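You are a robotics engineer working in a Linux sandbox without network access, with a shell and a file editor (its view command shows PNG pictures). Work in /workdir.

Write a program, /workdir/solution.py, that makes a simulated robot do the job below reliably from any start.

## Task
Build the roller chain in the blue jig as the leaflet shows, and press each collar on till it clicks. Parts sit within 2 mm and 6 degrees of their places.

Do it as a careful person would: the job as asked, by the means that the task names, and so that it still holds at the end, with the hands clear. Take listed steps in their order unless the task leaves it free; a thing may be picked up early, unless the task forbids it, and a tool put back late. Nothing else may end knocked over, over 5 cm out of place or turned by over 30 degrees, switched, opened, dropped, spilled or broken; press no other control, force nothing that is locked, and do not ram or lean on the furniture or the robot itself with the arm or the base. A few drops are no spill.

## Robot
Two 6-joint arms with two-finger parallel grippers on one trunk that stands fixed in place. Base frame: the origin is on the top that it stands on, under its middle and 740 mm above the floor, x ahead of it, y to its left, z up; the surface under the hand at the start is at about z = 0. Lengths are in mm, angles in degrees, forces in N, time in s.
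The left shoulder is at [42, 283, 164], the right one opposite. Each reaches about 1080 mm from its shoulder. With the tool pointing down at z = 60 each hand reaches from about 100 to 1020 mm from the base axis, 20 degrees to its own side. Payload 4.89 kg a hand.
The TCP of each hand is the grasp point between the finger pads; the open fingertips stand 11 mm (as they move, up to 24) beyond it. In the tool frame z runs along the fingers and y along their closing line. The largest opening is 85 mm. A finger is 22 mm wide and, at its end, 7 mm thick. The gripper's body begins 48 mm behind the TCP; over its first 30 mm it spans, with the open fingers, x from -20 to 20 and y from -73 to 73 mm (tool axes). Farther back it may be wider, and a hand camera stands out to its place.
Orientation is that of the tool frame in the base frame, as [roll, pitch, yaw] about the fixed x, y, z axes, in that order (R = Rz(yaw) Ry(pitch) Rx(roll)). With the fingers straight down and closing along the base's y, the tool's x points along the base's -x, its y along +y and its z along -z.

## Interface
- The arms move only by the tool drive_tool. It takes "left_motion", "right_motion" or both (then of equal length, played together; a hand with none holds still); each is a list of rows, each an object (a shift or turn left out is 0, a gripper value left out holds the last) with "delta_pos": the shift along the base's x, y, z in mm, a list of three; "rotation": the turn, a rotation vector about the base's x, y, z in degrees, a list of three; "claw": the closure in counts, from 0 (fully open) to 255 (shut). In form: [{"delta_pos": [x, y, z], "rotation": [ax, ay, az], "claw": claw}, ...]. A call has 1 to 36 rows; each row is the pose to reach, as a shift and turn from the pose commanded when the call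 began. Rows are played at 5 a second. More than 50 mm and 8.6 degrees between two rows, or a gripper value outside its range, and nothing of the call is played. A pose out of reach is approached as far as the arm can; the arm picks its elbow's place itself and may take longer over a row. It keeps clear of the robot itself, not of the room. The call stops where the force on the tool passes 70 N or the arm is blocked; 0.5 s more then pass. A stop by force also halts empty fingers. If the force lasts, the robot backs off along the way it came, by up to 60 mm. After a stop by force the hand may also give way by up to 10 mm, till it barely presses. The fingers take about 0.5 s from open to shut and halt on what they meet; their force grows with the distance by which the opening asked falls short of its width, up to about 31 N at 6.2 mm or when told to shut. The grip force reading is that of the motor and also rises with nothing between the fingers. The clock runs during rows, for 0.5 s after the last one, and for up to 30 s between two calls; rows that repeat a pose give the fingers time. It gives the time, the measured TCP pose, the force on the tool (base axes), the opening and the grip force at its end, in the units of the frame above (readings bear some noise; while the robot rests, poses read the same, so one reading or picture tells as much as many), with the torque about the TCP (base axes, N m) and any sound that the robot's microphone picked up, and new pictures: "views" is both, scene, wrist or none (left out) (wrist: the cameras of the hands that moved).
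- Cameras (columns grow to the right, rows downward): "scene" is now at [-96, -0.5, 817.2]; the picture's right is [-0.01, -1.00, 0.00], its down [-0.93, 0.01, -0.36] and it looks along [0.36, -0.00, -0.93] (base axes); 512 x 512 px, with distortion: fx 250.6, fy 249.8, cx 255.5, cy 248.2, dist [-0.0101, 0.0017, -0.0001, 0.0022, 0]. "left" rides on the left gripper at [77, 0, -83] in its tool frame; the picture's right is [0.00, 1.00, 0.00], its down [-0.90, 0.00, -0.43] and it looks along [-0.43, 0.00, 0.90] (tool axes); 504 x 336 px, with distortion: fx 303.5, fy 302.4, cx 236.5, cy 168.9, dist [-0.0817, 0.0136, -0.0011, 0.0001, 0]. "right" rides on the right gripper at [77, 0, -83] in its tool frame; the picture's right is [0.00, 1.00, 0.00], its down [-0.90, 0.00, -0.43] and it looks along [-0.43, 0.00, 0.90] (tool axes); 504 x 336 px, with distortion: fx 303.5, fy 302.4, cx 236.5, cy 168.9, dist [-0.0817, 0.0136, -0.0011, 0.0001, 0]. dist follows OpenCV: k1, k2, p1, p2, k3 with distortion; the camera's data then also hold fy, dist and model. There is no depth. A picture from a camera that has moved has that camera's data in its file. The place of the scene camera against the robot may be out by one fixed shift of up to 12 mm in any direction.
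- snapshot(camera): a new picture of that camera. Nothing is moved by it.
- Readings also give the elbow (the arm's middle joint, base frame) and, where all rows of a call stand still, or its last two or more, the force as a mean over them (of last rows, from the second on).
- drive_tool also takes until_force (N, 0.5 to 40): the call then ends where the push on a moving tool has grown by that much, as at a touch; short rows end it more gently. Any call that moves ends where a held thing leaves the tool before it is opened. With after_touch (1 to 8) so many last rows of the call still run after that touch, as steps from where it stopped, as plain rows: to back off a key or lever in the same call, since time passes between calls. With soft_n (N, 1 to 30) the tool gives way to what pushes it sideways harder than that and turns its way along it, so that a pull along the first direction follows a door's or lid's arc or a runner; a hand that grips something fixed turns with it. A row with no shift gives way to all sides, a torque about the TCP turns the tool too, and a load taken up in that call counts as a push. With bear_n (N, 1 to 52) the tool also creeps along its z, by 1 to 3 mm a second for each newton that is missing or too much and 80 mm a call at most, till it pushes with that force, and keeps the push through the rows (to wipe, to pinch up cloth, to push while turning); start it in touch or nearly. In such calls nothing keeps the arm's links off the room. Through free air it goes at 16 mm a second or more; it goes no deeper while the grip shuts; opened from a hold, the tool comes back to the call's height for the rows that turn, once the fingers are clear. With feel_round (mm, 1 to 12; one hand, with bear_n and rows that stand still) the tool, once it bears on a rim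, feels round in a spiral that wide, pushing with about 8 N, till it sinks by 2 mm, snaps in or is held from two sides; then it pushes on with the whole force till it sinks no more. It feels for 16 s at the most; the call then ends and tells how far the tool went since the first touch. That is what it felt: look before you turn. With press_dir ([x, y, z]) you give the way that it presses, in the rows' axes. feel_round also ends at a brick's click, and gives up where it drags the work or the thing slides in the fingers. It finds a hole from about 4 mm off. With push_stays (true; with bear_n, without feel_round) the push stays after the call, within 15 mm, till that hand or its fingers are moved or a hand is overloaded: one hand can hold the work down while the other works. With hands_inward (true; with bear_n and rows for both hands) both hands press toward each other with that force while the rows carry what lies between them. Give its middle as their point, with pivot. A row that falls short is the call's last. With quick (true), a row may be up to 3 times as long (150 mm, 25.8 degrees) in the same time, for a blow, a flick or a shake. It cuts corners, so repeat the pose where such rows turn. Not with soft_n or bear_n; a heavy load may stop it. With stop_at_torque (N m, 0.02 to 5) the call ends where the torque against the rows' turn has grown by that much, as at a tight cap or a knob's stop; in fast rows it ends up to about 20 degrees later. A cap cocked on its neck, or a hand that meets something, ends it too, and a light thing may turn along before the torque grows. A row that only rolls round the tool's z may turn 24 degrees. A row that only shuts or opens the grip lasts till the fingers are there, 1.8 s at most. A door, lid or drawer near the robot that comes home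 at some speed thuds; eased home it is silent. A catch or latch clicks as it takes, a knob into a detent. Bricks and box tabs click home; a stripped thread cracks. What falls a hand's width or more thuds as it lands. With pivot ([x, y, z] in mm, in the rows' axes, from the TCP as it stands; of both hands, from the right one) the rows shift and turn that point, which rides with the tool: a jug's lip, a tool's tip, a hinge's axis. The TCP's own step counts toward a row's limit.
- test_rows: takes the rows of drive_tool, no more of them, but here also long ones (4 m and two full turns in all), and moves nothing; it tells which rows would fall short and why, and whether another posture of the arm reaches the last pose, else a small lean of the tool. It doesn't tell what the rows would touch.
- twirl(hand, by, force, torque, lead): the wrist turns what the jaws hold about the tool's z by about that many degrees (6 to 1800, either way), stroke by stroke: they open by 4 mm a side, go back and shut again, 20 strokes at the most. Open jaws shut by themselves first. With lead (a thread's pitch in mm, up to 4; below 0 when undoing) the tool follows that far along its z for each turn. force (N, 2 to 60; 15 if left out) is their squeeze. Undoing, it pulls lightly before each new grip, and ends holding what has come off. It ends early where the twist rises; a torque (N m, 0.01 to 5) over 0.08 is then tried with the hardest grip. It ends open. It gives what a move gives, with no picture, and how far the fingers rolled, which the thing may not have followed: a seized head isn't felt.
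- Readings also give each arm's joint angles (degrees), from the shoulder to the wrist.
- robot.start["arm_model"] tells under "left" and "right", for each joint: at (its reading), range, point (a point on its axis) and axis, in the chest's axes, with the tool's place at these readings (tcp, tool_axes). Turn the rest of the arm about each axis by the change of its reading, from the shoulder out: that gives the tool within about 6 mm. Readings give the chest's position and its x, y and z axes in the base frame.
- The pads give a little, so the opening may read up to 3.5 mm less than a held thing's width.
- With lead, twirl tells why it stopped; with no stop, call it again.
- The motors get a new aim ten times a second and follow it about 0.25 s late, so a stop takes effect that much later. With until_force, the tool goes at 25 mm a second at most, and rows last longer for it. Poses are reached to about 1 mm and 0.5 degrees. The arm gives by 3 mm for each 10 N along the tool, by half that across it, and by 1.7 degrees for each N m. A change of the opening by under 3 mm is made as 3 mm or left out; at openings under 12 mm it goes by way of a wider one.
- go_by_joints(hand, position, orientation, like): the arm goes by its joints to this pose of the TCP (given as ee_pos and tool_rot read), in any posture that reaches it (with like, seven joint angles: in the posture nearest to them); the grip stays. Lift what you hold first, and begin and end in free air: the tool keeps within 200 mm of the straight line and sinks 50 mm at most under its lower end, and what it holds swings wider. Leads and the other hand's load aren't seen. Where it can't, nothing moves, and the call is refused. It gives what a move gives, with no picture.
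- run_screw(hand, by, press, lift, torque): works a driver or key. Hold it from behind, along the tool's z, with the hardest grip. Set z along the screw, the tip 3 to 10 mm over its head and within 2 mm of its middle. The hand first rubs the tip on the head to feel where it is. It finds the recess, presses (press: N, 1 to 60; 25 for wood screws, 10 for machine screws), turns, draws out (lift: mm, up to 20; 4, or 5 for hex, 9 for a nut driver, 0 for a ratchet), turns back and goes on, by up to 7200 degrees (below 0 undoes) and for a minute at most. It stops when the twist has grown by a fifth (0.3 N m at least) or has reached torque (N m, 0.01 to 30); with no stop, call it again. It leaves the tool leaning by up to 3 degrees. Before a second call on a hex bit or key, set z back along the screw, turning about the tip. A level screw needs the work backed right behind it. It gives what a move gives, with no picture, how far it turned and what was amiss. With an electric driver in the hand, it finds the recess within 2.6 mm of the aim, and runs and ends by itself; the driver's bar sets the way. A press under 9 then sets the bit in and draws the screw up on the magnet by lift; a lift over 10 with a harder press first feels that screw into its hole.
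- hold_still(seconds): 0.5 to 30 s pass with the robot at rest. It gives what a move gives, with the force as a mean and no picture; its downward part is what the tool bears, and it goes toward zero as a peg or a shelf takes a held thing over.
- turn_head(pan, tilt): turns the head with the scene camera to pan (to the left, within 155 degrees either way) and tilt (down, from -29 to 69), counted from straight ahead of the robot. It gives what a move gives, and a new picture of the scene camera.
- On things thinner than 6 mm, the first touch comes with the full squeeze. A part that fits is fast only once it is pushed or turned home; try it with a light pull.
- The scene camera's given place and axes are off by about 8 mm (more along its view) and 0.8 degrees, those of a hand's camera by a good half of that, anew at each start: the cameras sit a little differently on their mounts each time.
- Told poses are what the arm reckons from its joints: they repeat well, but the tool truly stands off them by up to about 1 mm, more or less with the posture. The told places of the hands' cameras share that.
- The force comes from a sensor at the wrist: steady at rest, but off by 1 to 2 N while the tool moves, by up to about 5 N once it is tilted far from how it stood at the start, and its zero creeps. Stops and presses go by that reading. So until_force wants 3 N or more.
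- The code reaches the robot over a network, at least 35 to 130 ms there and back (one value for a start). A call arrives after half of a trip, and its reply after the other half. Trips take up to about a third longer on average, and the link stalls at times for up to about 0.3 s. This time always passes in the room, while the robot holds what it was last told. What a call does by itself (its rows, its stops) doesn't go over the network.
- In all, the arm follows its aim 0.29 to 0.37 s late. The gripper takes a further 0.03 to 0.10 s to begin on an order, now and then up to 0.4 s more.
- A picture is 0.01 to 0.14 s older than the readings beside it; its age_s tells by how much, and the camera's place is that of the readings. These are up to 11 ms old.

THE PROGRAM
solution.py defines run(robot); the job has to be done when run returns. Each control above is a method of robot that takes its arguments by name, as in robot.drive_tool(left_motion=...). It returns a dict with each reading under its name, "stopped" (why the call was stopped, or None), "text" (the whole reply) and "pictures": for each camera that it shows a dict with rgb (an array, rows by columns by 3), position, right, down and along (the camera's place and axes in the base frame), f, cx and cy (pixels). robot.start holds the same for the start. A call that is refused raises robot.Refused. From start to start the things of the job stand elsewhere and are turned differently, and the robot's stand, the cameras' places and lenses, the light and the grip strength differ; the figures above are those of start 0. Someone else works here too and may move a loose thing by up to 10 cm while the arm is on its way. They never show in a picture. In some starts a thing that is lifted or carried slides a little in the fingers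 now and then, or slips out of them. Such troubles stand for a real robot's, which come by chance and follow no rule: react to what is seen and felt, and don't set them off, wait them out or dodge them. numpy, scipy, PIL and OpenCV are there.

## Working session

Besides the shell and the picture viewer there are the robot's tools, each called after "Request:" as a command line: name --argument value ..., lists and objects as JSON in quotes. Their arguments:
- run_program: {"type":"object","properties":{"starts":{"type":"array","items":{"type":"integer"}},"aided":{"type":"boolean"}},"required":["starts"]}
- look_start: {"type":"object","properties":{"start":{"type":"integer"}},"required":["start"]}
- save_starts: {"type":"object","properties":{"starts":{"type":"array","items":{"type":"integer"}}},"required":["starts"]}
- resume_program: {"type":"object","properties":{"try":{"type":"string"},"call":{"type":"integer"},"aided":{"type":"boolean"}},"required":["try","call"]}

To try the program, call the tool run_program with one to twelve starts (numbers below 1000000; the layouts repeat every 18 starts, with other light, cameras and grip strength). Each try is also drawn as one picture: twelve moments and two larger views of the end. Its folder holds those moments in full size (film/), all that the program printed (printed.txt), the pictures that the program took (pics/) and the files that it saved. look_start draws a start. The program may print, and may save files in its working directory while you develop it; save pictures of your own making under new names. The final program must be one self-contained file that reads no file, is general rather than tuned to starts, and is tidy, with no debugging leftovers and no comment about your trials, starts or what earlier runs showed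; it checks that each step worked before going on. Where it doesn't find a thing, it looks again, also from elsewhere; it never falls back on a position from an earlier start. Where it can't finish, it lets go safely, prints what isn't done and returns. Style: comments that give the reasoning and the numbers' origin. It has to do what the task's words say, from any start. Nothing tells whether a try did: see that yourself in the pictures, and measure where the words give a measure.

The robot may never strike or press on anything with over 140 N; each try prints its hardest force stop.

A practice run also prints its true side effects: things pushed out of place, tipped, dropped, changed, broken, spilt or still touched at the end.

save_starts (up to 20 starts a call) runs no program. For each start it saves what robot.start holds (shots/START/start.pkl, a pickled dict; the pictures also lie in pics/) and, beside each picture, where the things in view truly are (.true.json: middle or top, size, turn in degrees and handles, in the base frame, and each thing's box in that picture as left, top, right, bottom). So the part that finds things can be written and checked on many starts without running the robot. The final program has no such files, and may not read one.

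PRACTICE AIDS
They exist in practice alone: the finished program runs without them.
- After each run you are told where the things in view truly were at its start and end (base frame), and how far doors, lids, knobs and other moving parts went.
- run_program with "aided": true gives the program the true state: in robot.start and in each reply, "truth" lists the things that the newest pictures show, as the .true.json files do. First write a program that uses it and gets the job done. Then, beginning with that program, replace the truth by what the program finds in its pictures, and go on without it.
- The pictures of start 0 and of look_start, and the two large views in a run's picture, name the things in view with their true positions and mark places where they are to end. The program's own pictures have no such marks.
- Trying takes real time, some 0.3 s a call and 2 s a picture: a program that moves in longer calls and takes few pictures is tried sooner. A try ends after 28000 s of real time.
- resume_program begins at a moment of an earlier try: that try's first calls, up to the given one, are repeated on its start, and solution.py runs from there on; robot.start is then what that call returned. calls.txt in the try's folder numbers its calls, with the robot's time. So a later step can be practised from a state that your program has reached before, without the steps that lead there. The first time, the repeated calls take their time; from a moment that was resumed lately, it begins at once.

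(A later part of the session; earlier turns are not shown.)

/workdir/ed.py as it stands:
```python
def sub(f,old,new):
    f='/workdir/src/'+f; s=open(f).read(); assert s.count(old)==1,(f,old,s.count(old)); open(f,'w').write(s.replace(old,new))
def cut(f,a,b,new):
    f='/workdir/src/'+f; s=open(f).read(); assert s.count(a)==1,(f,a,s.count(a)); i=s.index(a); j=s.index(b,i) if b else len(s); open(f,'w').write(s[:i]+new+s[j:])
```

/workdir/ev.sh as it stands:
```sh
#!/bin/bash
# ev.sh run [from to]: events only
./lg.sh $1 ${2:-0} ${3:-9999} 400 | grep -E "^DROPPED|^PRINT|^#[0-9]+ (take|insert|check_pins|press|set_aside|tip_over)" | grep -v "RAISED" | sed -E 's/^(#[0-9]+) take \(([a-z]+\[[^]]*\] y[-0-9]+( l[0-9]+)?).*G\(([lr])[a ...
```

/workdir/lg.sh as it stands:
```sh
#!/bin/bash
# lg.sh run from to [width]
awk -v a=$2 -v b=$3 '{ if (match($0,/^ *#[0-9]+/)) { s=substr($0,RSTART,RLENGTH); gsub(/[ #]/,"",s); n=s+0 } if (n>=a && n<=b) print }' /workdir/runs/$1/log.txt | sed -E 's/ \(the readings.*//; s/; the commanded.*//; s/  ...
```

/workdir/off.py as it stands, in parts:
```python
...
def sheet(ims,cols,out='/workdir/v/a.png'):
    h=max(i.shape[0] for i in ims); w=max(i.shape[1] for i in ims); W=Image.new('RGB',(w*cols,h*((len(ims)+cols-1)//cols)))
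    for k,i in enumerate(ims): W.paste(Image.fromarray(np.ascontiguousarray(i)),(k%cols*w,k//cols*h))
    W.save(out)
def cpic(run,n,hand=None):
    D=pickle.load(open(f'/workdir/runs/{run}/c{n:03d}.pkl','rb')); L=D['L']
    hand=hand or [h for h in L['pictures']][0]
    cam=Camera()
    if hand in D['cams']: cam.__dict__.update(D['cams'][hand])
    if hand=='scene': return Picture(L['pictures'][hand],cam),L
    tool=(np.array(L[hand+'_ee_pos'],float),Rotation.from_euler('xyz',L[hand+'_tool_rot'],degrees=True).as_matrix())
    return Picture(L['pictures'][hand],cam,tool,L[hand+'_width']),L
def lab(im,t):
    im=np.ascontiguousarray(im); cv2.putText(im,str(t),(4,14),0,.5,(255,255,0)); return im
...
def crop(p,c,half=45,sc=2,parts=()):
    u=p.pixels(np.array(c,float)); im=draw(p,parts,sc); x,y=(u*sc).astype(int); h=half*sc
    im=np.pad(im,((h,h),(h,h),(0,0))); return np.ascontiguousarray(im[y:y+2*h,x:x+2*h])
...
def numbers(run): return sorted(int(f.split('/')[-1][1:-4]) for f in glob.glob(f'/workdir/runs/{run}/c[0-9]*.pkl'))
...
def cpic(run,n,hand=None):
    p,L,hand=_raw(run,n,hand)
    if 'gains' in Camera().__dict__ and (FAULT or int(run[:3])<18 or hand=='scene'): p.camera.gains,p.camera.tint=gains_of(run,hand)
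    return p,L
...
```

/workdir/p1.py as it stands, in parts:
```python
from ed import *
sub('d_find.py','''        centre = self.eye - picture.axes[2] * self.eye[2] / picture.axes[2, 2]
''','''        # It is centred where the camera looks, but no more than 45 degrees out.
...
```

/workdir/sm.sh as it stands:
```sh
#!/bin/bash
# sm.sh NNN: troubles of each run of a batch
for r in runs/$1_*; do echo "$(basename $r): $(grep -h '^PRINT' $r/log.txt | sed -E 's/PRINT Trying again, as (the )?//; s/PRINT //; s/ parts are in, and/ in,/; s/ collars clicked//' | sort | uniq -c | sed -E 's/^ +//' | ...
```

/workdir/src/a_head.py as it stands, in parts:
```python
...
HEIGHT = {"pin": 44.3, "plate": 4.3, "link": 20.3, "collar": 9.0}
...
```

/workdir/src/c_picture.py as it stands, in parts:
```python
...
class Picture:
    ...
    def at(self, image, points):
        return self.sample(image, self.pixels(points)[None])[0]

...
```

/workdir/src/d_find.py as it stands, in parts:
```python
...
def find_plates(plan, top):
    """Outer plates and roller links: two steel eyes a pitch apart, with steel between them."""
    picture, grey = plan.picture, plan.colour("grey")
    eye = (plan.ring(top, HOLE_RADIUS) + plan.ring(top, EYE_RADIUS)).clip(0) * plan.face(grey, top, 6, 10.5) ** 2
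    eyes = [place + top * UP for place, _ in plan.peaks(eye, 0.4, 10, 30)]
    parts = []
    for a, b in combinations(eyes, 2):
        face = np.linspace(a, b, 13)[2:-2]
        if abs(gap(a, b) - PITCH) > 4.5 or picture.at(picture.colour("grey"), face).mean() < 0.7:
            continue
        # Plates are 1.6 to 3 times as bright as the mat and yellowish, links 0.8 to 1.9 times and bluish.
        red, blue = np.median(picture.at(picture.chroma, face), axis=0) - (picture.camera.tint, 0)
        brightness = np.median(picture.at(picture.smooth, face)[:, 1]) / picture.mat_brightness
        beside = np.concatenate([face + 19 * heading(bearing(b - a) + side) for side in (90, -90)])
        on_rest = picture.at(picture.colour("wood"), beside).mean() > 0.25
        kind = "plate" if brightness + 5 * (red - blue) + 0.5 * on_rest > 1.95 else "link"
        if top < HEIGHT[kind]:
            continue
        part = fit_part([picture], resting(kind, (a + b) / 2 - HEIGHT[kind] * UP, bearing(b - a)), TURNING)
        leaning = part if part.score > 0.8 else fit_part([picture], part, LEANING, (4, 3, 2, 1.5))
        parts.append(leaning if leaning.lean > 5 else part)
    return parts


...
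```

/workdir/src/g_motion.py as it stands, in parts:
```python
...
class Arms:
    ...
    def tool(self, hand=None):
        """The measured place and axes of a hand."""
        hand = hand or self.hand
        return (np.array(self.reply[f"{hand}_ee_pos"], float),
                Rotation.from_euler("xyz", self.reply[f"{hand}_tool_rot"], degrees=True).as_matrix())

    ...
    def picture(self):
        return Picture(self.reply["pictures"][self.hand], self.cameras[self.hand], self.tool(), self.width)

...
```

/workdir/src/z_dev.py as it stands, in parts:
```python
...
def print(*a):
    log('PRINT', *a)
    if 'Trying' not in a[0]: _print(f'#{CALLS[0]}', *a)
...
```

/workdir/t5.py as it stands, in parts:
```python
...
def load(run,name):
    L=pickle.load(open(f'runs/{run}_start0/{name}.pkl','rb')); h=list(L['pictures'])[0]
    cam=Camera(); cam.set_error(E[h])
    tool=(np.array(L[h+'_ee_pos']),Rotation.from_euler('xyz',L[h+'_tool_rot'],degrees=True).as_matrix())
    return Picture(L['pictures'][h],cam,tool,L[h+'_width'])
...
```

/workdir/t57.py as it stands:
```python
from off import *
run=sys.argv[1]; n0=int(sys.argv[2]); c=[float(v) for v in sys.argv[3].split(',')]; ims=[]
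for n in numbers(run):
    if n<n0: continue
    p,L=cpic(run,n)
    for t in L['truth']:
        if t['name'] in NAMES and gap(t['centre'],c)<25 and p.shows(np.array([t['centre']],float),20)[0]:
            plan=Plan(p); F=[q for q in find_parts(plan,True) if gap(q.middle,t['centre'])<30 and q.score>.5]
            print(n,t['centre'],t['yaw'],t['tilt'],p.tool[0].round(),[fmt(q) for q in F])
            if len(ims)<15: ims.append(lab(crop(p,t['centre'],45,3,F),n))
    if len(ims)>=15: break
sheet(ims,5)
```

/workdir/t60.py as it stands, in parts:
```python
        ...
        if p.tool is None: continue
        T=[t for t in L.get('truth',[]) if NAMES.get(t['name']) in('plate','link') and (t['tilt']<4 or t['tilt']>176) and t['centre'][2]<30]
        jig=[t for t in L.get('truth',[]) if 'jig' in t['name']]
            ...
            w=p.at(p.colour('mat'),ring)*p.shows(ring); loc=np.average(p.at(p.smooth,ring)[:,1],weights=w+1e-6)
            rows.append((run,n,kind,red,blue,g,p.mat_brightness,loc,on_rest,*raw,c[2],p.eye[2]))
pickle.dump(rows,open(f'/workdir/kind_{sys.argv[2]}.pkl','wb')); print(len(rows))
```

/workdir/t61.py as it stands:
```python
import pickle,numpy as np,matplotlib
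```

View /workdir/v/a.png

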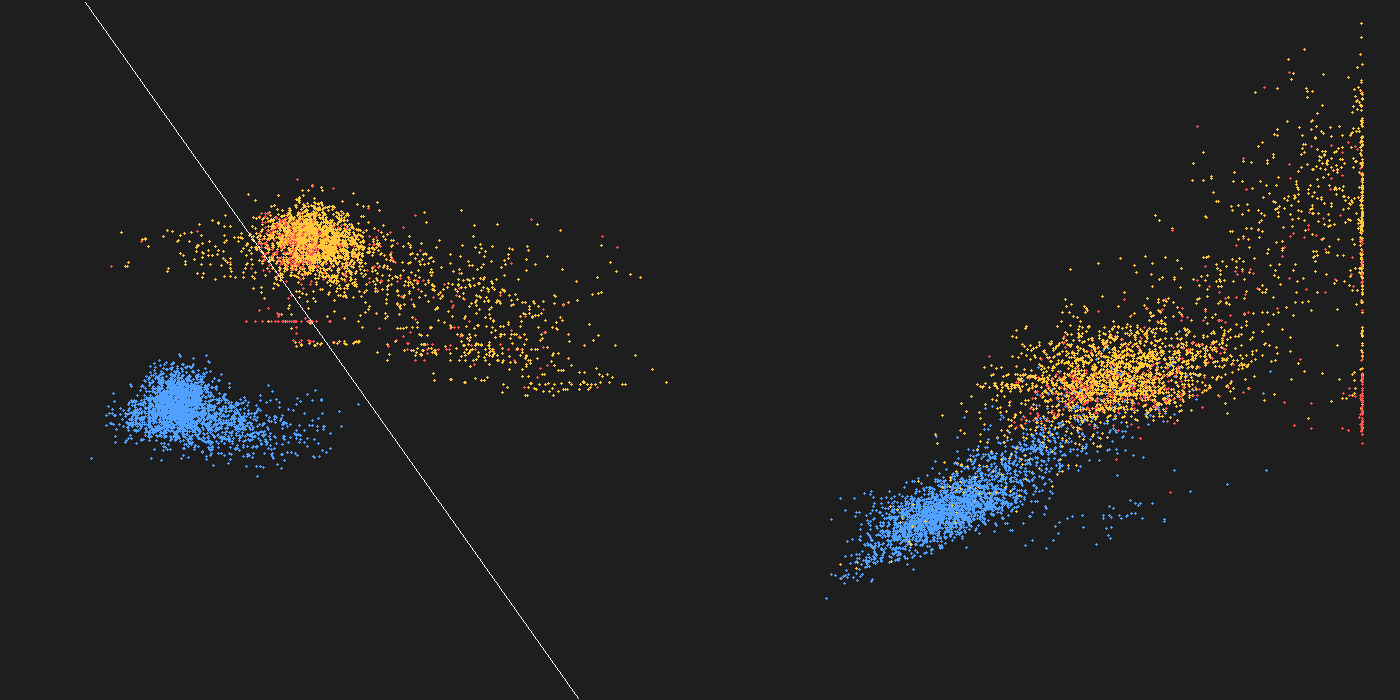

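```bash
cd /workdir && python3 - <<'E'
import pickle,numpy as np,cv2
from collections import Counter
R=pickle.load(open('kind_a.pkl','rb'))+pickle.load(open('kind_b.pkl','rb'))
run=np.array([r[0] for r in R]); n=np.array([r[1] for r in R]); pl=np.array([r[2]=='plate' for r in R])
X=np.array([r[3:] for r in R],float); red,blue,g,mat,loc,rest,rr,rg,rb,z,ez=X.T
clip=np.clip((np.max([rr,rg,rb],0)-225)/25,0,1)
print('links clipped',clip[~pl].max(), 'link max raw',np.max([rr,rg,rb],0)[~pl].max())
for a in (0.02,0.03,0.04,0.05,0.06,0.07):
  for c in (0,.03,.05,.08):
    s=(red-blue)+a*g/mat+c*clip
    print(a,c,'plates min %.3f q.001 %.3f'%(s[pl].min(),np.quantile(s[pl],.002)),'links max %.3f q %.3f'%(s[~pl].max(),np.quantile(s[~pl],.998)),'gap %.3f'%(s[pl].min()-s[~pl].max()))
s=(red-blue)+.04*g/mat+.05*clip
for r in sorted(set(run)):
    m=run==r
    if (m&pl).any() and (m&~pl).any(): print(r,'%.3f %.3f'%(np.median(s[m&pl]),np.median(s[m&~pl])),end=' | ')
E
```

```text
links clipped 0.0 link max raw 219.2345428466797
0.02 0 plates min 0.023 q.001 0.027 links max 0.019 q 0.014 gap 0.004
0.02 0.03 plates min 0.041 q.001 0.052 links max 0.019 q 0.014 gap 0.021
0.02 0.05 plates min 0.051 q.001 0.064 links max 0.019 q 0.014 gap 0.031
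0.02 0.08 plates min 0.064 q.001 0.071 links max 0.019 q 0.014 gap 0.045
0.03 0 plates min 0.051 q.001 0.055 links max 0.032 q 0.026 gap 0.020
0.03 0.03 plates min 0.066 q.001 0.080 links max 0.032 q 0.026 gap 0.035
0.03 0.05 plates min 0.076 q.001 0.086 links max 0.032 q 0.026 gap 0.045
0.03 0.08 plates min 0.081 q.001 0.091 links max 0.032 q 0.026 gap 0.050
0.04 0 plates min 0.073 q.001 0.077 links max 0.044 q 0.039 gap 0.029
0.04 0.03 plates min 0.092 q.001 0.099 links max 0.044 q 0.039 gap 0.048
0.04 0.05 plates min 0.096 q.001 0.105 links max 0.044 q 0.039 gap 0.052
0.04 0.08 plates min 0.096 q.001 0.105 links max 0.044 q 0.039 gap 0.052
0.05 0 plates min 0.090 q.001 0.096 links max 0.060 q 0.053 gap 0.030
0.05 0.03 plates min 0.103 q.001 0.117 links max 0.060 q 0.053 gap 0.042
0.05 0.05 plates min 0.103 q.001 0.117 links max 0.060 q 0.053 gap 0.042
0.05 0.08 plates min 0.103 q.001 0.117 links max 0.060 q 0.053 gap 0.042
0.06 0 plates min 0.108 q.001 0.111 links max 0.081 q 0.069 gap 0.026
0.06 0.03 plates min 0.109 q.001 0.132 links max 0.081 q 0.069 gap 0.028
0.06 0.05 plates min 0.109 q.001 0.132 links max 0.081 q 0.069 gap 0.028
0.06 0.08 plates min 0.109 q.001 0.132 links max 0.081 q 0.069 gap 0.028
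0.07 0 plates min 0.116 q.001 0.128 links max 0.102 q 0.088 gap 0.013
0.07 0.03 plates min 0.116 q.001 0.144 links max 0.102 q 0.088 gap 0.013
0.07 0.05 plates min 0.116 q.001 0.144 links max 0.102 q 0.088 gap 0.013
0.07 0.08 plates min 0.116 q.001 0.144 links max 0.102 q 0.088 gap 0.013
017_start54 0.160 -0.023 | 017_start55 0.181 0.009 | 017_start56 0.152 0.009 | 017_start57 0.163 -0.001 | 017_start58 0.177 0.006 | 017_start59 0.190 0.008 | 017_start60 0.164 0.007 | 017_start61 0.169 -0.001 | 017_start64 0.141 0.008 | 017_start65 0.156 -0.011 | 017_start67 0.194 0.003 | 017_start71 0.168 0.010 | 030_start72 0.162 -0.016 | 030_start73 0.170 -0.001 | 030_start74 0.152 0.005 | 030_start75 0.171 0.012 | 030_start76 0.151 -0.011 | 030_start77 0.176 0.002 | 030_start78 0.178 0.012 | 030_start79 0.161 -0.021 | 030_start80 0.163 0.003 | 030_start81 0.173 -0.009 | 030_start82 0.177 0.010 | 030_start83 0.170 -0.018 | 031_start100 0.164 0.003 | 031_start101 0.187 -0.013 | 031_start119 0.160 -0.017 | 031_start84 0.167 0.005 | 031_start85 0.178 0.000 | 031_start86 0.152 -0.009 | 031_start87 0.176 0.008 | 031_start88 0.180 -0.013 | 031_start89 0.140 -0.015 | 031_start93 0.175 0.010 | 031_start94 0.166 0.010 | 032_start103 0.177 -0.001 | 032_start120 0.151 -0.015 | 032_start121 0.166 -0.012 | 032_start122 0.157 -0.004 | 032_start123 0.167 0.001 | 032_start124 0.172 -0.021 | 032_start125 0.194 0.002 | 032_start126 0.140 -0.028 | 032_start127 0.165 -0.013 | 032_start128 0.148 -0.034 | 032_start129 0.155 -0.012 | 032_start130 0.158 -0.008 | 040_start131 0.152 -0.007 | 040_start132 0.154 -0.007 | 040_start133 0.192 0.001 | 040_start134 0.172 0.003 | 040_start135 0.169 -0.006 | 040_start136 0.165 -0.010 | 040_start137 0.164 -0.013 | 040_start138 0.153 -0.001 | 040_start139 0.168 -0.007 |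 040_start140 0.142 -0.012 | 040_start141 0.163 -0.008 | 040_start142 0.168 -0.023 | 041_start144 0.163 -0.028 | 041_start145 0.158 -0.010 | 041_start146 0.148 -0.017 | 041_start147 0.174 -0.002 | 041_start148 0.175 0.003 | 041_start149 0.161 0.005 | 041_start150 0.144 -0.011 | 041_start151 0.153 -0.020 | 041_start152 0.166 -0.009 | 041_start153 0.178 -0.008 | 041_start158 0.150 -0.006 | 044_start154 0.170 0.003 | 044_start155 0.176 -0.020 | 044_start156 0.156 -0.015 | 044_start157 0.182 0.002 | 044_start159 0.154 -0.004 | 044_start160 0.147 -0.031 | 044_start161 0.167 -0.010 | 044_start166 0.132 -0.010 | 044_start167 0.167 0.009 | 044_start172 0.152 -0.015 | 044_start173 0.143 -0.022 | 044_start175 0.170 0.002 | 
```

```bash
cd /workdir && sed -e "s/(t\['tilt'\]<4 or t\['tilt'\]>176)/(4<=t['tilt']<45 or 176>=t['tilt']>135)/" -e "s/t\['centre'\]\[2\]<30/t['centre'][2]<50/" -e "s/rows.append((run,n,kind,/rows.append((run,n,kind,/" -e "s/c\[2\],p.eye\[2\]))/c[2],t['tilt']))/" t60.py > t61.py && (timeout 550 python3 t61.py 044,040,030,017 c &  timeout 550 python3 t61.py 041,031,032 d; wait); python3 - <<'E'
import pickle,numpy as np
from collections import Counter
R=pickle.load(open('kind_c.pkl','rb'))+pickle.load(open('kind_d.pkl','rb'))
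run=np.array([r[0] for r in R]); n=np.array([r[1] for r in R]); pl=np.array([r[2]=='plate' for r in R])
X=np.array([r[3:] for r in R],float); red,blue,g,mat,loc,rest,rr,rg,rb,z,tilt=X.T
clip=np.clip((np.max([rr,rg,rb],0)-225)/25,0,1)
old=g/mat+5*(red-blue)+.5*rest>1.95
s=(red-blue)+.04*g/mat+.05*clip
print(len(R),pl.sum(),'old wrong',(old!=pl).sum(),'new wrong',((s>.07)!=pl).sum())
print('plates',np.quantile(s[pl],[0,.01,.05,.5]).round(3)); 
if (~pl).any(): print('links',np.quantile(s[~pl],[.5,.95,.99,1]).round(3))
for k in np.where((s>.07)!=pl)[0][:30]: print(run[k],n[k],R[k][2],s[k].round(3),(g/mat)[k].round(2),rest[k],z[k],tilt[k],old[k])
E
```

```text
90
341
431 410 old wrong 25 new wrong 9
plates [-0.047  0.039  0.129  0.164]
links [0.003 0.022 0.026 0.026]
040_start132 221 plate 0.022 1.02 0.0 9.0 137.0 False
040_start132 222 plate -0.017 0.82 0.0 9.0 137.0 False
040_start132 224 plate -0.047 0.92 0.0 9.0 137.0 False
040_start132 237 plate 0.061 1.03 0.0 9.0 137.0 False
040_start132 239 plate 0.05 1.0 0.0 9.0 137.0 False
040_start132 240 plate -0.04 0.83 0.0 9.0 137.0 False
040_start132 241 plate 0.038 1.06 0.0 9.0 137.0 False
040_start132 278 plate 0.04 1.12 0.0 9.0 137.0 False
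040_start132 289 plate 0.066 1.12 0.0 9.0 137.0 False
```

```bash
cd /workdir && python3 - <<'E'
from ed import *
cut('d_find.py','        # Plates are 1.6 to 3 times','        if top < HEIGHT[kind]:','''        # Plates are yellowish and links bluish, both less so the more they glint; only plates glint until
        # they clip. By this measure plates come to 0.1 or more, and links to 0.045 at the most.
        red, blue = np.median(picture.at(picture.chroma, face), axis=0) - (picture.camera.tint, 0)
        brightness = np.median(picture.at(picture.smooth, face)[:, 1]) / picture.mat_brightness
        clipped = np.median(picture.at(picture.clipped, face), axis=0).max()
        kind = "plate" if red - blue + 0.04 * brightness + 0.05 * clipped > 0.07 else "link"
''')
E
sed -n '/^def find_plates/,/^def find_brass/p' src/d_find.py; python3 t57.py 044_start160 200 280,-229; ./sm.sh 044 | tail -40
```

```text
def find_plates(plan, top):
    """Outer plates and roller links: two steel eyes a pitch apart, with steel between them."""
    picture, grey = plan.picture, plan.colour("grey")
    eye = (plan.ring(top, HOLE_RADIUS) + plan.ring(top, EYE_RADIUS)).clip(0) * plan.face(grey, top, 6, 10.5) ** 2
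    eyes = [place + top * UP for place, _ in plan.peaks(eye, 0.4, 10, 30)]
    parts = []
    for a, b in combinations(eyes, 2):
        face = np.linspace(a, b, 13)[2:-2]
        if abs(gap(a, b) - PITCH) > 4.5 or picture.at(picture.colour("grey"), face).mean() < 0.7:
            continue
        # Plates are yellowish and links bluish, both less so the more they glint; only plates glint until
        # they clip. By this measure plates come to 0.1 or more, and links to 0.045 at the most.
        red, blue = np.median(picture.at(picture.chroma, face), axis=0) - (picture.camera.tint, 0)
        brightness = np.median(picture.at(picture.smooth, face)[:, 1]) / picture.mat_brightness
        clipped = np.median(picture.at(picture.clipped, face), axis=0).max()
        kind = "plate" if red - blue + 0.04 * brightness + 0.05 * clipped > 0.07 else "link"
        if top < HEIGHT[kind]:
            continue
        part = fit_part([picture], resting(kind, (a + b) / 2 - HEIGHT[kind] * UP, bearing(b - a)), TURNING)
        leaning = part if part.score > 0.8 else fit_part([picture], part, LEANING, (4, 3, 2, 1.5))
        parts.append(leaning if leaning.lean > 5 else part)
    return parts


def find_brass(plan):
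201 [280.0, -229.0, 2.0] -39.0 0 [ 120. -283.  220.] ['plate[280.0, -228.9, 2.2] y-39 l0 s0.99', 'plate[266.5, -231.3, 18.1] y-39 l0 s0.74']
202 [280.0, -229.0, 2.0] -39.0 0 [ 331. -347.  220.] ['plate[280.0, -229.0, 2.2] y142 l0 s0.86', 'plate[279.1, -232.0, 10.9] y140 l5 s0.93']
204 [280.0, -229.0, 2.0] -39.0 0 [259. -28. 219.] ['plate[280.3, -228.5, 2.2] y141 l0 s0.89', 'plate[273.4, -217.0, 18.1] y141 l0 s0.73']
207 [280.0, -229.0, 2.0] -39.0 0 [ 120. -284.  220.] ['plate[281.0, -228.5, 2.2] y-38 l0 s0.98', 'plate[271.3, -226.2, 18.1] y141 l0 s0.77']
211 [280.0, -229.0, 2.0] -39.0 0 [ 190. -283.  220.] ['plate[280.6, -228.5, 2.2] y-38 l0 s1.00', 'plate[271.5, -227.5, 18.1] y141 l0 s0.80']
214 [280.0, -229.0, 2.0] -39.0 0 [ 330. -157.  221.] ['plate[280.9, -228.7, 2.2] y142 l0 s0.99', 'plate[286.5, -223.6, 18.1] y141 l0 s0.72']
219 [280.0, -229.0, 2.0] -39.0 0 [120.  37. 219.] ['plate[263.3, -213.1, 11.9] y133 l90 s0.57']
230 [280.0, -229.0, 2.0] -39.0 0 [ 281. -229.  190.] ['plate[280.7, -229.3, 2.2] y142 l0 s0.99', 'plate[278.9, -233.0, 18.1] y141 l0 s0.68']
232 [280.0, -229.0, 2.0] -39.0 0 [ 260. -284.  220.] ['plate[280.6, -229.3, 2.2] y142 l0 s0.94', 'plate[280.6, -236.9, 18.1] y141 l0 s0.72', 'plate[279.4, -236.4, 19.0] y138 l8 s0.92']
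233 [280.0, -229.0, 2.0] -39.0 0 [ 261. -221.  220.] ['plate[280.1, -228.8, 2.2] y-39 l0 s1.00', 'plate[274.9, -228.6, 18.1] y141 l0 s0.57']
234 [280.0, -229.0, 2.0] -39.0 0 [ 260. -156.  220.] ['plate[280.4, -228.9, 2.2] y142 l0 s0.99', 'plate[274.1, -224.4, 18.1] y141 l0 s0.73']
236 [280.0, -229.0, 2.0] -39.0 0 [190. -92. 220.] ['plate[280.4, -228.6, 2.2] y142 l0 s0.85', 'plate[270.9, -217.2, 18.1] y141 l0 s0.76']
237 [280.0, -229.0, 2.0] -39.0 0 [ 189. -283.  220.] ['plate[280.6, -228.5, 2.2] y141 l0 s0.99', 'plate[274.5, -226.4, 18.1] y141 l0 s0.75']
238 [280.0, -229.0, 2.0] -39.0 0 [ 260. -412.  219.] []
239 [280.0, -229.0, 2.0] -39.0 0 [ 259. -348.  220.] ['plate[281.3, -228.7, 2.2] y141 l0 s1.00', 'plate[284.2, -238.4, 18.1] y142 l0 s0.74']
044_start154: 1 The chain is built, and every collar clicked.;2 part slipped out of the fingers.; aside 3
044_start155: 1 The chain is built, and every collar clicked.;1 collar isn't where it was.;2 fingers closed to 0 mm, not 24.;11 part slipped out of the fingers.;1 plate had to be pushed free.;2 plate isn't on its seat.; aside 8
044_start156: 1 The chain is built, and every collar clicked.;1 fingers closed to 57 mm, not 74.;1 fingers closed to 60 mm, not 74.;7 fingers met something on the way to the plate.;6 part slipped out of the fingers.;6 plate had to be pushed free.;2 plate isn't on its seat.; aside 4
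044_start157: 1 The chain is built, and every collar clicked.;3 part slipped out of the fingers.; aside 4
044_start159: 1 The chain is built, and every collar clicked.;1 collar has slid in the fingers.;1 fingers closed to 0 mm, not 18.;6 part slipped out of the fingers.;1 plate isn't on its seat.;1 plate isn't where it was.;1 stopped in row 18 (right hand): the force on the tool passed its limit at 70 N (the readings are from after the stop); the commanded pose is now the measured one.; aside 4
044_start160: 1 Giving up, as no plate was found.;1 Not done: 1 plate(s) not put in, 4 collar(s) not put in.;2 part slipped out of the fingers.;6 plate isn't where it was.; aside 0
044_start161: 1 The chain is built, and every collar clicked.;1 part slipped out of the fingers.; aside 3
044_start166: 1 The chain is built, and every collar clicked.; aside 1
044_start167: 1 The chain is built, and every collar clicked.;1 collar isn't on its seat.;1 fingers closed to 5 mm, not 24.;6 part slipped out of the fingers.; aside 7
044_start172: 1 The chain is built, and every collar clicked.;1 link isn't on its seat.;7 part slipped out of the fingers.; aside 4
044_start173: 1 The chain is built, and every collar clicked.;1 collar isn't on its seat.;2 part slipped out of the fingers.; aside 6
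044_start175: 1 The chain is built, and every collar clicked.;1 collar had to be pushed free.;2 collar isn't where it was.;1 fingers closed to 0 mm, not 17.; aside 2
```

```bash
cd /workdir && ./ev.sh 044_start155 | cut -c1-190 | grep -v "has_slid\|sits\|measure\|look_at\|handiest" | head -120
```

```text
#28 take collar[265.5, -162.1, 8.5] y0 r 225, 0 o27.0 c0 rough
#32 set_aside
  ! the collar isn't where it was.
#40 take collar[271, -328.8, 8.5] y0 r 225, -8 o25.0 c16 rough
#44 set_aside
#53 take collar[233.5, -351.7, 8.5] y0 l 177.7, -35 o28.0 c39 rough
#58 set_aside
#63 take pin[154.4, -17.5, 22.1] y0 l 330, 0 o24.0 c0 E
#69 IN pin -75
#74 take pin[317.4, -145, 22.2] y-0 l 330, 0 o24.0 c0 E
#80 IN pin -25
#85 take pin[498.4, 12.4, 22.2] y-0 l 330, 0 o24.0 c0 E
DROPPED pin [([423, -60, 22], 94, 0)]
  ! the part slipped out of the fingers.
#91 check_pins
#96 take pin[423.5, -60.8, 22.2] y-0 l 315, 0 o24.0 c0 E
#102 IN pin 25
#107 take pin[93.5, -43.1, 22.1] y-0 l 300, 0 o24.0 c10 E
#113 IN pin 75
#121 take plate[327.8, -531.9, 18.2] y-71 r 289, 0 o31 c80 rough
#125 set_aside
#133 take plate[388.1, -395.5, 2.2] y109 l -70.7, -0 o31 c0 E
#139 IN plate -50
#148 take plate[369, -517.3, 18.2] y109 r 109, -0 o31 c0 E
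#154 IN plate 50
#163 take link[365.4, -224.2, 10.1] y-161 l -161.3, -0 o31 c1 E
#172 IN link -100
#177 take link[44.5, -131.8, 10.1] y-142 l -142.3, 0 o31 c16 E
#183 IN link 0
#188 take link[170.4, -356.2, 10.2] y-90 l -90.1, -38 o33.0 c159 rough
DROPPED link [([265, -340, 28], -90, 0), ([171, -347, 10], -105, 0)]
  ! the part slipped out of the fingers.
#192 check_pins
#198 take link[171.7, -347.3, 10.2] y74 l 74.8, 38 o33.0 c148 rough
#202 set_aside
#207 take link[371.3, -220.3, 10.2] y75 l 74.7, -0 o31 c0 E
#213 IN link 100
#221 take plate[286.1, -546.8, 18.2] y-71 r 288.9, -0 o31 c13 E
DROPPED plate [([337, -437, 2], -77, 0)]
  ! the part slipped out of the fingers.
#225 check_pins
#230 take plate[337.2, -437.4, 2.2] y-77 r -77, -0 o31 c2 E
DROPPED plate [([265, -290, 16], -90, 0), ([266, -190, 16], -90, 0)]
  ! the plate isn't on its seat.
#245 take plate[310, -380, 2.2] y99 l 368.7, -15 o85 c60 rough
DROPPED plate [([403, -395, 2], -81, 0)]
  ! the part slipped out of the fingers.
#249 check_pins
#254 take plate[403.6, -395.6, 2.2] y-81 l -81.2, -0 o31 c0 E
#260 IN plate -50
#269 take plate[244.4, -560.1, 18.2] y-71 r 289.1, 5 o33.0 c115 rough
DROPPED plate [([295, -475, 7], -74, 8)]
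  ! the part slipped out of the fingers.
#282 take plate[295.2, -474.3, 7] y-74 l7 l -74.1, -7.1 o31 c80 rough
DROPPED plate [([316, -459, 6], -76, 7)]
  ! the part slipped out of the fingers.
#286 check_pins
      2   ! the fingers closed to 0 mm, not 24.
#326 take plate[316.2, -458, 6.7] y-75 l7 r -75.3, 18.2 o33.0 c135 rough
DROPPED plate [([315, -460, 6], -72, 7)]
  ! the part slipped out of the fingers.
#330 check_pins
  ! the plate had to be pushed free.
#359 take plate[329.8, -462.8, 7.6] y107 l7 r -95.8, -7.7 o31 c97 rough
DROPPED plate [([383, -419, 2], -89, 0)]
  ! the part slipped out of the fingers.
#368 take plate[382.8, -418.5, 2.1] y91 r -89.1, -0 o31 c0 E
  ! the part slipped out of the fingers.
#371 check_pins
#377 take plate[384, -418.9, 2.2] y-96 r 84, -0 o31 c0 E
DROPPED plate [([265, -290, 40], -90, 0), ([265, -290, 16], -90, 0)]
  ! the part slipped out of the fingers.
#382 check_pins
#387 take plate[372.6, -394.3, 2.2] y-95 r 84.6, -0 o31 c0 E
DROPPED plate [([309, -208, 10], -55, 18), ([266, -190, 16], -90, 0)]
  ! the plate isn't on its seat.
#398 take plate[309.5, -207, 10] y-55 l18 r 125.3, -34.4 o33.0 c61 rough
  ! the part slipped out of the fingers.
#401 check_pins
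#406 take plate[371.5, -126.2, 11.9] y127 l90 r 36.6, -25 o85 c90 rough
#411 set_aside
#416 take plate[372, -219.9, 2.1] y-174 r 6.6, -0 o31 c1 E
#422 IN plate 50
#427 take collar[354.5, -313, 8.5] y0 r 90, 0 o27.0 c6 E
#433 IN collar -75
#436 press
#441 take collar[178.2, -214.6, 8.5] y0 r 60, 8 o25.0 c96 rough
#445 set_aside
#450 take collar[115.6, -156.3, 4.5] y-0 r 60, 0 o27.0 c6 E
#456 IN collar -25
#459 press
#464 take collar[179, -141.1, 8.5] y0 r 60, 0 o27.0 c0 E
#470 IN collar 25
#473 press
#478 take collar[100.1, -219.7, 8.5] y0 r 90, 15 o25.0 c103 rough
#482 set_aside
#487 take collar[100, -156, 4.5] y-0 r 90, 0 o27.0 c9 E
#493 IN collar 75
#496 press
PRINT The chain is built, and every collar clicked.
```

```bash
cd /workdir; ./ev.sh 044_start156 | cut -c1-190 | grep -v "has_slid\|sits\|measure\|look_at\|handiest" | sed -n 8,80p; grep -n "nudge\|RAISED" runs/044_start156/log.txt | cut -c1-220 | head -50
```

```text
#63 IN pin -25
#68 take pin[414.8, 124.6, 22.2] y-0 r 0, 0 o24.0 c0 E
#74 IN pin 25
#79 take pin[263, 77.9, 22.1] y0 r 0, 0 o24.0 c0 E
#85 IN pin 75
#93 take plate[251.2, -310.2, 18.2] y81 l 80.5, -0 o31 c0 E
#99 IN plate -50
#104 take plate[294.5, -317.3, 18.2] y80 l 80.5, -0 o31 c0 E
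DROPPED plate [([265, -140, 16], -90, 0)]
  ! the part slipped out of the fingers.
#110 check_pins
#116 take plate[293.5, -315.2, 18.2] y-100 l 260.4, 0 o31 c0 E
#121 IN plate 50
#121 check_pins
#126 take link[162, -25.4, 10.2] y-164 l -164.3, -0 o31 c1 E
#132 IN link -100
#137 take link[391.6, -188.9, 10.2] y98 l 277.7, 0 o31 c0 E
DROPPED link [([265, -190, 28], 90, 0), ([391, -188, 10], 98, 0)]
  ! the part slipped out of the fingers.
#141 check_pins
#146 take link[147.3, 147.8, 10.2] y-173 l -173.3, -0 o31 c1 E
#152 IN link 0
#158 take link[391.4, -188.4, 10.1] y-82 l 98.1, -0 o31 c0 E
#164 IN link 100
#170 take plate[208.4, -302.3, 18.2] y80 l 260.3, -0 o31 c1 E
DROPPED plate [([164, -295, 18], -100, 0), ([207, -302, 18], -100, 0)]
  ! the part slipped out of the fingers.
#174 check_pins
#180 take plate[207.8, -302.2, 18.2] y-100 l 80.5, -0 o31 c12 E
DROPPED plate [([213, -209, 2], -99, 0), ([265, -140, 16], -90, 0)]
  ! the plate isn't on its seat.
#187 check_pins
  ! the fingers closed to 57 mm, not 74.
      6   ! the plate had to be pushed free.
      7   ! the fingers met something on the way to the plate.
#284 take plate[219.9, -231.5, 2.2] y-107 l -107.3, -38 o33.0 c315 rough
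#288 set_aside
#293 take plate[99.9, -188.4, 2.1] y-107 l -106.5, -0 o31 c0 E
#299 IN plate -50
#304 take plate[164.4, -295.4, 18.2] y81 l 261.7, -15 o33.0 c125 rough
  ! the part slipped out of the fingers.
#307 check_pins
#312 take plate[84.7, -196.9, 2.2] y-99 l -99, -0 o31 c0 E
DROPPED plate [([265, -140, 40], -90, 0), ([265, -140, 16], -90, 0), ([265, -40, 16], -90, 0)]
  ! the part slipped out of the fingers.
#316 check_pins
#321 take plate[134.1, -149.6, 2.2] y-95 l -94.5, -0 o31 c0 E
DROPPED plate [([224, -42, 2], -95, 0), ([265, -40, 16], -90, 0)]
  ! the plate isn't on its seat.
  ! the fingers closed to 60 mm, not 74.
#339 take plate[223.8, -42.4, 2.2] y-94 l -5.1, 15 o85 c54 rough
  ! the part slipped out of the fingers.
#342 check_pins
#347 take plate[217.5, -36.3, 2.2] y-90 l -0, 0 o85 c133 rough
#351 set_aside
#356 take plate[147.7, 68.2, 2.1] y-90 l -90.5, -0 o31 c0 E
#362 IN plate 50
#367 take collar[169.9, -87.6, 8.5] y0 l 270, 0 o27.0 c0 E
#373 IN collar -75
#376 press
#381 take collar[188.4, -209.9, 8.5] y0 l 270, 0 o27.0 c0 E
#387 IN collar -25
#390 press
#395 take collar[372.9, -90.6, 8.5] y0 l 270, 0 o27.0 c0 E
#401 IN collar 25
#404 press
#409 take collar[214, -124.8, 8.5] y0 l 0, 0 o27.0 c0 E
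#415 IN collar 75
#418 press
PRINT The chain is built, and every collar clicked.
165:#106 insert (plate[50.0, 0.0, 16.2] y0 l0 s1.00) RAISED Slipped('the part slipped out of the fingers')
225:#139 insert (link[0.0, 0.0, 28.4] y0 l0 s1.00) RAISED Slipped('the part slipped out of the fingers')
282:#172 insert (plate[-50.0, 0.0, 40.4] y0 l0 s1.00) RAISED Slipped('the part slipped out of the fingers')
303:#184 insert (plate[-50.0, 0.0, 40.4] y0 l0 s1.00) RAISED Slipped("the plate isn't on its seat")
319:#193 take (plate[213.5, -209.3, 2.2] y81 l0 s1.00, plate[-50.0, 0.0, 40.4] y0 l0 s1.00) RAISED Trouble('the fingers closed to 57 mm, not 74')
334:#202 nudge (plate[219.7, -216.3, 2.2] y-99 l0 s1.00) -> None
335:#202 take (plate[213.2, -209.1, 2.2] y-99 l0 s1.00, plate[-50.0, 0.0, 40.4] y0 l0 s1.00) RAISED Trouble('the plate had to be pushed free')
349:#210 nudge (plate[217.5, -227.2, 2.2] y67 l0 s0.91) -> None
350:#210 take (plate[219.7, -216.3, 2.2] y-99 l0 s1.00, None) RAISED Trouble('the plate had to be pushed free')
364:#218 nudge (plate[225.2, -227.9, 2.2] y-115 l0 s0.95) -> None
365:#218 take (plate[217.5, -227.2, 2.2] y67 l0 s0.91, None) RAISED Trouble('the plate had to be pushed free')
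379:#226 nudge (plate[223.2, -233.5, 2.2] y-112 l0 s0.96) -> None
380:#226 take (plate[225.2, -227.9, 2.2] y-115 l0 s0.95, None) RAISED Trouble('the plate had to be pushed free')
394:#234 nudge (plate[223.2, -234.9, 2.2] y-113 l0 s0.94) -> None
395:#234 take (plate[223.2, -233.5, 2.2] y-112 l0 s0.96, None) RAISED Trouble('the plate had to be pushed free')
409:#242 nudge (plate[225.6, -233.3, 2.2] y-115 l0 s0.96) -> None
410:#242 take (plate[223.2, -234.9, 2.2] y-113 l0 s0.94, None) RAISED Trouble('the plate had to be pushed free')
422:#248 take (plate[225.6, -233.3, 2.2] y-115 l0 s0.96, None) RAISED Trouble('the fingers met something on the way to the plate')
433:#253 take (plate[219.9, -231.4, 2.2] y-107 l0 s0.97, None) RAISED Trouble('the fingers met something on the way to the plate')
444:#258 take (plate[219.9, -231.5, 2.2] y-107 l0 s0.94, None) RAISED Trouble('the fingers met something on the way to the plate')
455:#263 take (plate[219.8, -231.7, 2.2] y-107 l0 s0.93, None) RAISED Trouble('the fingers met something on the way to the plate')
466:#268 take (plate[219.8, -231.6, 2.2] y73 l0 s0.93, None) RAISED Trouble('the fingers met something on the way to the plate')
477:#273 take (plate[219.9, -231.6, 2.2] y73 l0 s0.90, None) RAISED Trouble('the fingers met something on the way to the plate')
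488:#278 take (plate[219.9, -231.5, 2.2] y73 l0 s0.91, None) RAISED Trouble('the fingers met something on the way to the plate')
536:#305 set_aside () RAISED Slipped('the part slipped out of the fingers')
553:#314 insert (plate[50.0, 0.0, 40.4] y0 l0 s1.00) RAISED Slipped('the part slipped out of the fingers')
573:#325 insert (plate[50.0, 0.0, 40.4] y0 l0 s1.00) RAISED Slipped("the plate isn't on its seat")
587:#333 take (plate[223.9, -42.4, 2.2] y-94 l0 s0.95, None) RAISED Trouble('the fingers closed to 60 mm, not 74')
601:#340 set_aside () RAISED Slipped('the part slipped out of the fingers')
```

```bash
cd /workdir && python3 - <<'E'
from off import *
run='044_start156'; ims=[]
for n in numbers(run):
    if 188<=n<=284:
        p,L=cpic(run,n)
        if p.tool[0][2]>150: ims.append(lab(crop(p,(220,-225,2),85,2),n))
sheet(ims[:15],5)
E
./lg.sh 044_start156 188 226 200
```

```text
   #188 t551 l n4 [213.6, -210, 189.9] y81 w31.4   PIC
#188 look_at (plate[213.5, -209.3, 2.2] y81 s1.00, G(left [213.5, -209.3, 23.8, 81.1, -0] o31 c46 E), 190) -> (pic, plate[213.3, -209.1, 2.2] y-99 s1.00)
   #189 t556 l n5 [212.8, -209.7, 89.8] y81 w31.4   PIC
#189 look_at (plate[213.3, -209.1, 2.2] y-99 s1.00, G(left [213.3, -209.1, 23.8, 80.8, -0] o31 c45 E), 90.00) -> (pic, plate[213.2, -209.1, 2.2] y-99 s1.00)
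#189 measure  -> plate[213.2, -209.1, 2.2] y-99 s1.00
   #190 t562 l n17 [212.6, -209.7, 33.9] y-9 w85.1
   #191 t564 l n6 [212.6, -209.6, 14.8] y-9 w85.1 F[-0.5, -0.2, -0.1]
   #192 t567 l n4 [213.6, -211.3, 23.5] y-9 w57.1
   #193 t569 l n4 [213.5, -211.4, 24] y-9 w84.8
#193 take (plate[213.5, -209.3, 2.2] y81 s1.00, plate[-50, 0, 40.4] y0 s1.00) RAISED Trouble('the fingers closed to 57 mm, not 74')
PRINT Trying again, as the fingers closed to 57 mm, not 74.
   #194 t571 l n4 [213, -209.9, 80.6] y-9 w84.8
#194 handiest ((plate[164.4, -295.4, 18.2] y81 s1.00, plate[213.2, -209.1, 2.2] y-99 s1.00), plate[-50, 0, 40.4] y0 s1.00) -> plate[213.2, -209.1, 2.2] y-99 s1.00
   #195 t576 l n16 [213.5, -209, 190] y81 w30.7   PIC
#195 look_at (plate[213.2, -209.1, 2.2] y-99 s1.00, G(left [213.2, -209.1, 23.8, 80.9, -0] o31 c48 E), 190) -> (pic, plate[212.7, -210.9, 2.2] y-99 s1.00)
   #196 t580 l n5 [212.6, -210.3, 90.1] y81 w30.7   PIC
#196 look_at (plate[212.7, -210.9, 2.2] y-99 s1.00, G(left [212.7, -210.9, 23.8, 80.7, -0] o31 c45 E), 90.00) -> (pic, plate[212.8, -210.5, 2.2] y-99 s1.00)
#196 measure  -> plate[212.8, -210.6, 2.2] y-99 s1.00
   #197 t590 l n20 [196.7, -169.7, 44.7] y-39 w0.0
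   #198 t592 l n1 [196.7, -169.7, 45] y-39 w0.0
   #199 t593 l n6 [196.6, -169.5, 25.5] y-39 w0.0 F[-0.2, -0.5, 0]
   #200 t595 l n6 [210.1, -180.5, 25.5] y-39 w0.0 F[-2.5, 1.1, 0.4]
   #201 t596 l n3 [209.1, -180.1, 25.6] y-39 w0.0
   #202 t598 l n4 [208.7, -179.9, 90.4] y-39 w0.0
#202 nudge (plate[219.7, -216.3, 2.2] y-99 s1.00) -> None
#202 take (plate[213.2, -209.1, 2.2] y-99 s1.00, plate[-50, 0, 40.4] y0 s1.00) RAISED Trouble('the plate had to be pushed free')
PRINT Trying again, as the plate had to be pushed free.
   #203 t599 l n3 [208.8, -179.9, 90.3] y-39 w0.0
#203 handiest ((plate[219.7, -216.3, 2.2] y-99 s1.00), None) -> plate[219.7, -216.3, 2.2] y-99 s1.00
   #204 t603 l n10 [219.4, -215.7, 190.1] y-100 w30.7   PIC
#204 look_at (plate[219.7, -216.3, 2.2] y-99 s1.00, G(left [219.7, -216.3, 23.8, -99.2, 0] o31 c47 E), 190) -> (pic, plate[217.5, -218.1, 2.2] y-113 s0.96)
   #205 t609 l n5 [217.3, -217.7, 90] y-113 w30.7   PIC
#205 look_at (plate[217.5, -218.1, 2.2] y-113 s0.96, G(left [217.5, -218.1, 23.8, -112.6, -0] o31 c46 E), 90.00) -> (pic, plate[217.5, -218.3, 2.2] y67 s0.90)
#205 measure  -> plate[217.5, -218.2, 2.2] y67 s0.91
   #206 t618 l n20 [221.8, -172.4, 44.7] y-0 w0.0
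   #207 t620 l n6 [221.9, -172.8, 25.9] y-0 w0.0 F[-0.3, -0.6, 0.2]
   #208 t621 l n6 [222.2, -183.2, 25.5] y-0 w0.0 F[-0.3, 0, -0.4] TOUCH
   #209 t623 l n3 [222.1, -181.2, 25.7] y-0 w0.0
   #210 t624 l n4 [221.9, -181.1, 90.3] y-0 w0.0
#210 nudge (plate[217.5, -227.2, 2.2] y67 s0.91) -> None
#210 take (plate[219.7, -216.3, 2.2] y-99 s1.00, None) RAISED Trouble('the plate had to be pushed free')
PRINT Trying again, as the plate had to be pushed free.
   #211 t626 l n3 [221.9, -181.1, 90.2] y-0 w0.0
#211 handiest ((plate[217.5, -227.2, 2.2] y67 s0.91), None) -> plate[217.5, -227.2, 2.2] y67 s0.91
   #212 t630 l n11 [217.6, -227, 190.5] y67 w30.7   PIC
#212 look_at (plate[217.5, -227.2, 2.2] y67 s0.91, G(left [217.5, -227.2, 23.8, 67.4, 0] o31 c48 E), 190) -> (pic, plate[216.3, -226.3, 2.2] y-115 s1.00)
   #213 t637 l n5 [215.8, -225.9, 90.5] y65 w30.7   PIC
#213 look_at (plate[216.3, -226.3, 2.2] y-115 s1.00, G(left [216.3, -226.3, 23.8, 64.7, -0] o31 c45 E), 90.00) -> (pic, plate[216.4, -226.5, 2.2] y-115 s0.95)
#213 measure  -> plate[216.4, -226.4, 2.2] y-115 s0.95
   #214 t644 l n8 [184.5, -239.7, 44.7] y80 w0.0
   #215 t645 l n6 [184.4, -240, 25.6] y80 w0.0 F[-1, -0.4, 0.1]
   #216 t647 l n6 [191.1, -240.7, 25] y80 w0.0 F[-0.2, -0.5, 0.4] TOUCH
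   #217 t648 l n3 [188.5, -241.1, 25.4] y80 w0.0
   #218 t650 l n4 [188.6, -240.5, 90.2] y80 w0.0
#218 nudge (plate[225.2, -227.9, 2.2] y-115 s0.95) -> None
#218 take (plate[217.5, -227.2, 2.2] y67 s0.91, None) RAISED Trouble('the plate had to be pushed free')
PRINT Trying again, as the plate had to be pushed free.
   #219 t651 l n3 [188.6, -240.5, 90.1] y80 w0.0
#219 handiest ((plate[225.2, -227.9, 2.2] y-115 s0.95), None) -> plate[225.2, -227.9, 2.2] y-115 s0.95
   #220 t654 l n5 [225.4, -227.6, 189.9] y65 w30.7   PIC
#220 look_at (plate[225.2, -227.9, 2.2] y-115 s0.95, G(left [225.2, -227.9, 23.8, 64.7, -0] o31 c46 E), 190) -> (pic, plate[217.6, -226.3, 2.2] y-112 s1.00)
   #221 t660 l n5 [217.9, -226, 90.3] y68 w30.7   PIC
#221 look_at (plate[217.6, -226.3, 2.2] y-112 s1.00, G(left [217.6, -226.3, 23.8, 67.9, -0] o31 c45 E), 90.00) -> (pic, plate[217.6, -226.4, 2.2] y-112 s0.95)
#221 measure  -> plate[217.6, -226.4, 2.2] y-112 s0.96
   #222 t667 l n9 [209.8, -188.1, 44.7] y38 w0.0
   #223 t669 l n6 [209.6, -187.7, 25.6] y38 w0.0 F[0, -0.8, 0.1]
   #224 t670 l n6 [213.5, -193.3, 26.5] y38 w0.0 F[-0.2, 0.2, -0.1] TOUCH
   #225 t672 l n3 [212.4, -192, 25.1] y38 w0.0
   #226 t673 l n4 [212.6, -191.8, 90.1] y38 w0.0
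#226 nudge (plate[223.2, -233.5, 2.2] y-112 s0.96) -> None
#226 take (plate[225.2, -227.9, 2.2] y-115 s0.95, None) RAISED Trouble('the plate had to be pushed free')
PRINT Trying again, as the plate had to be pushed free.
```

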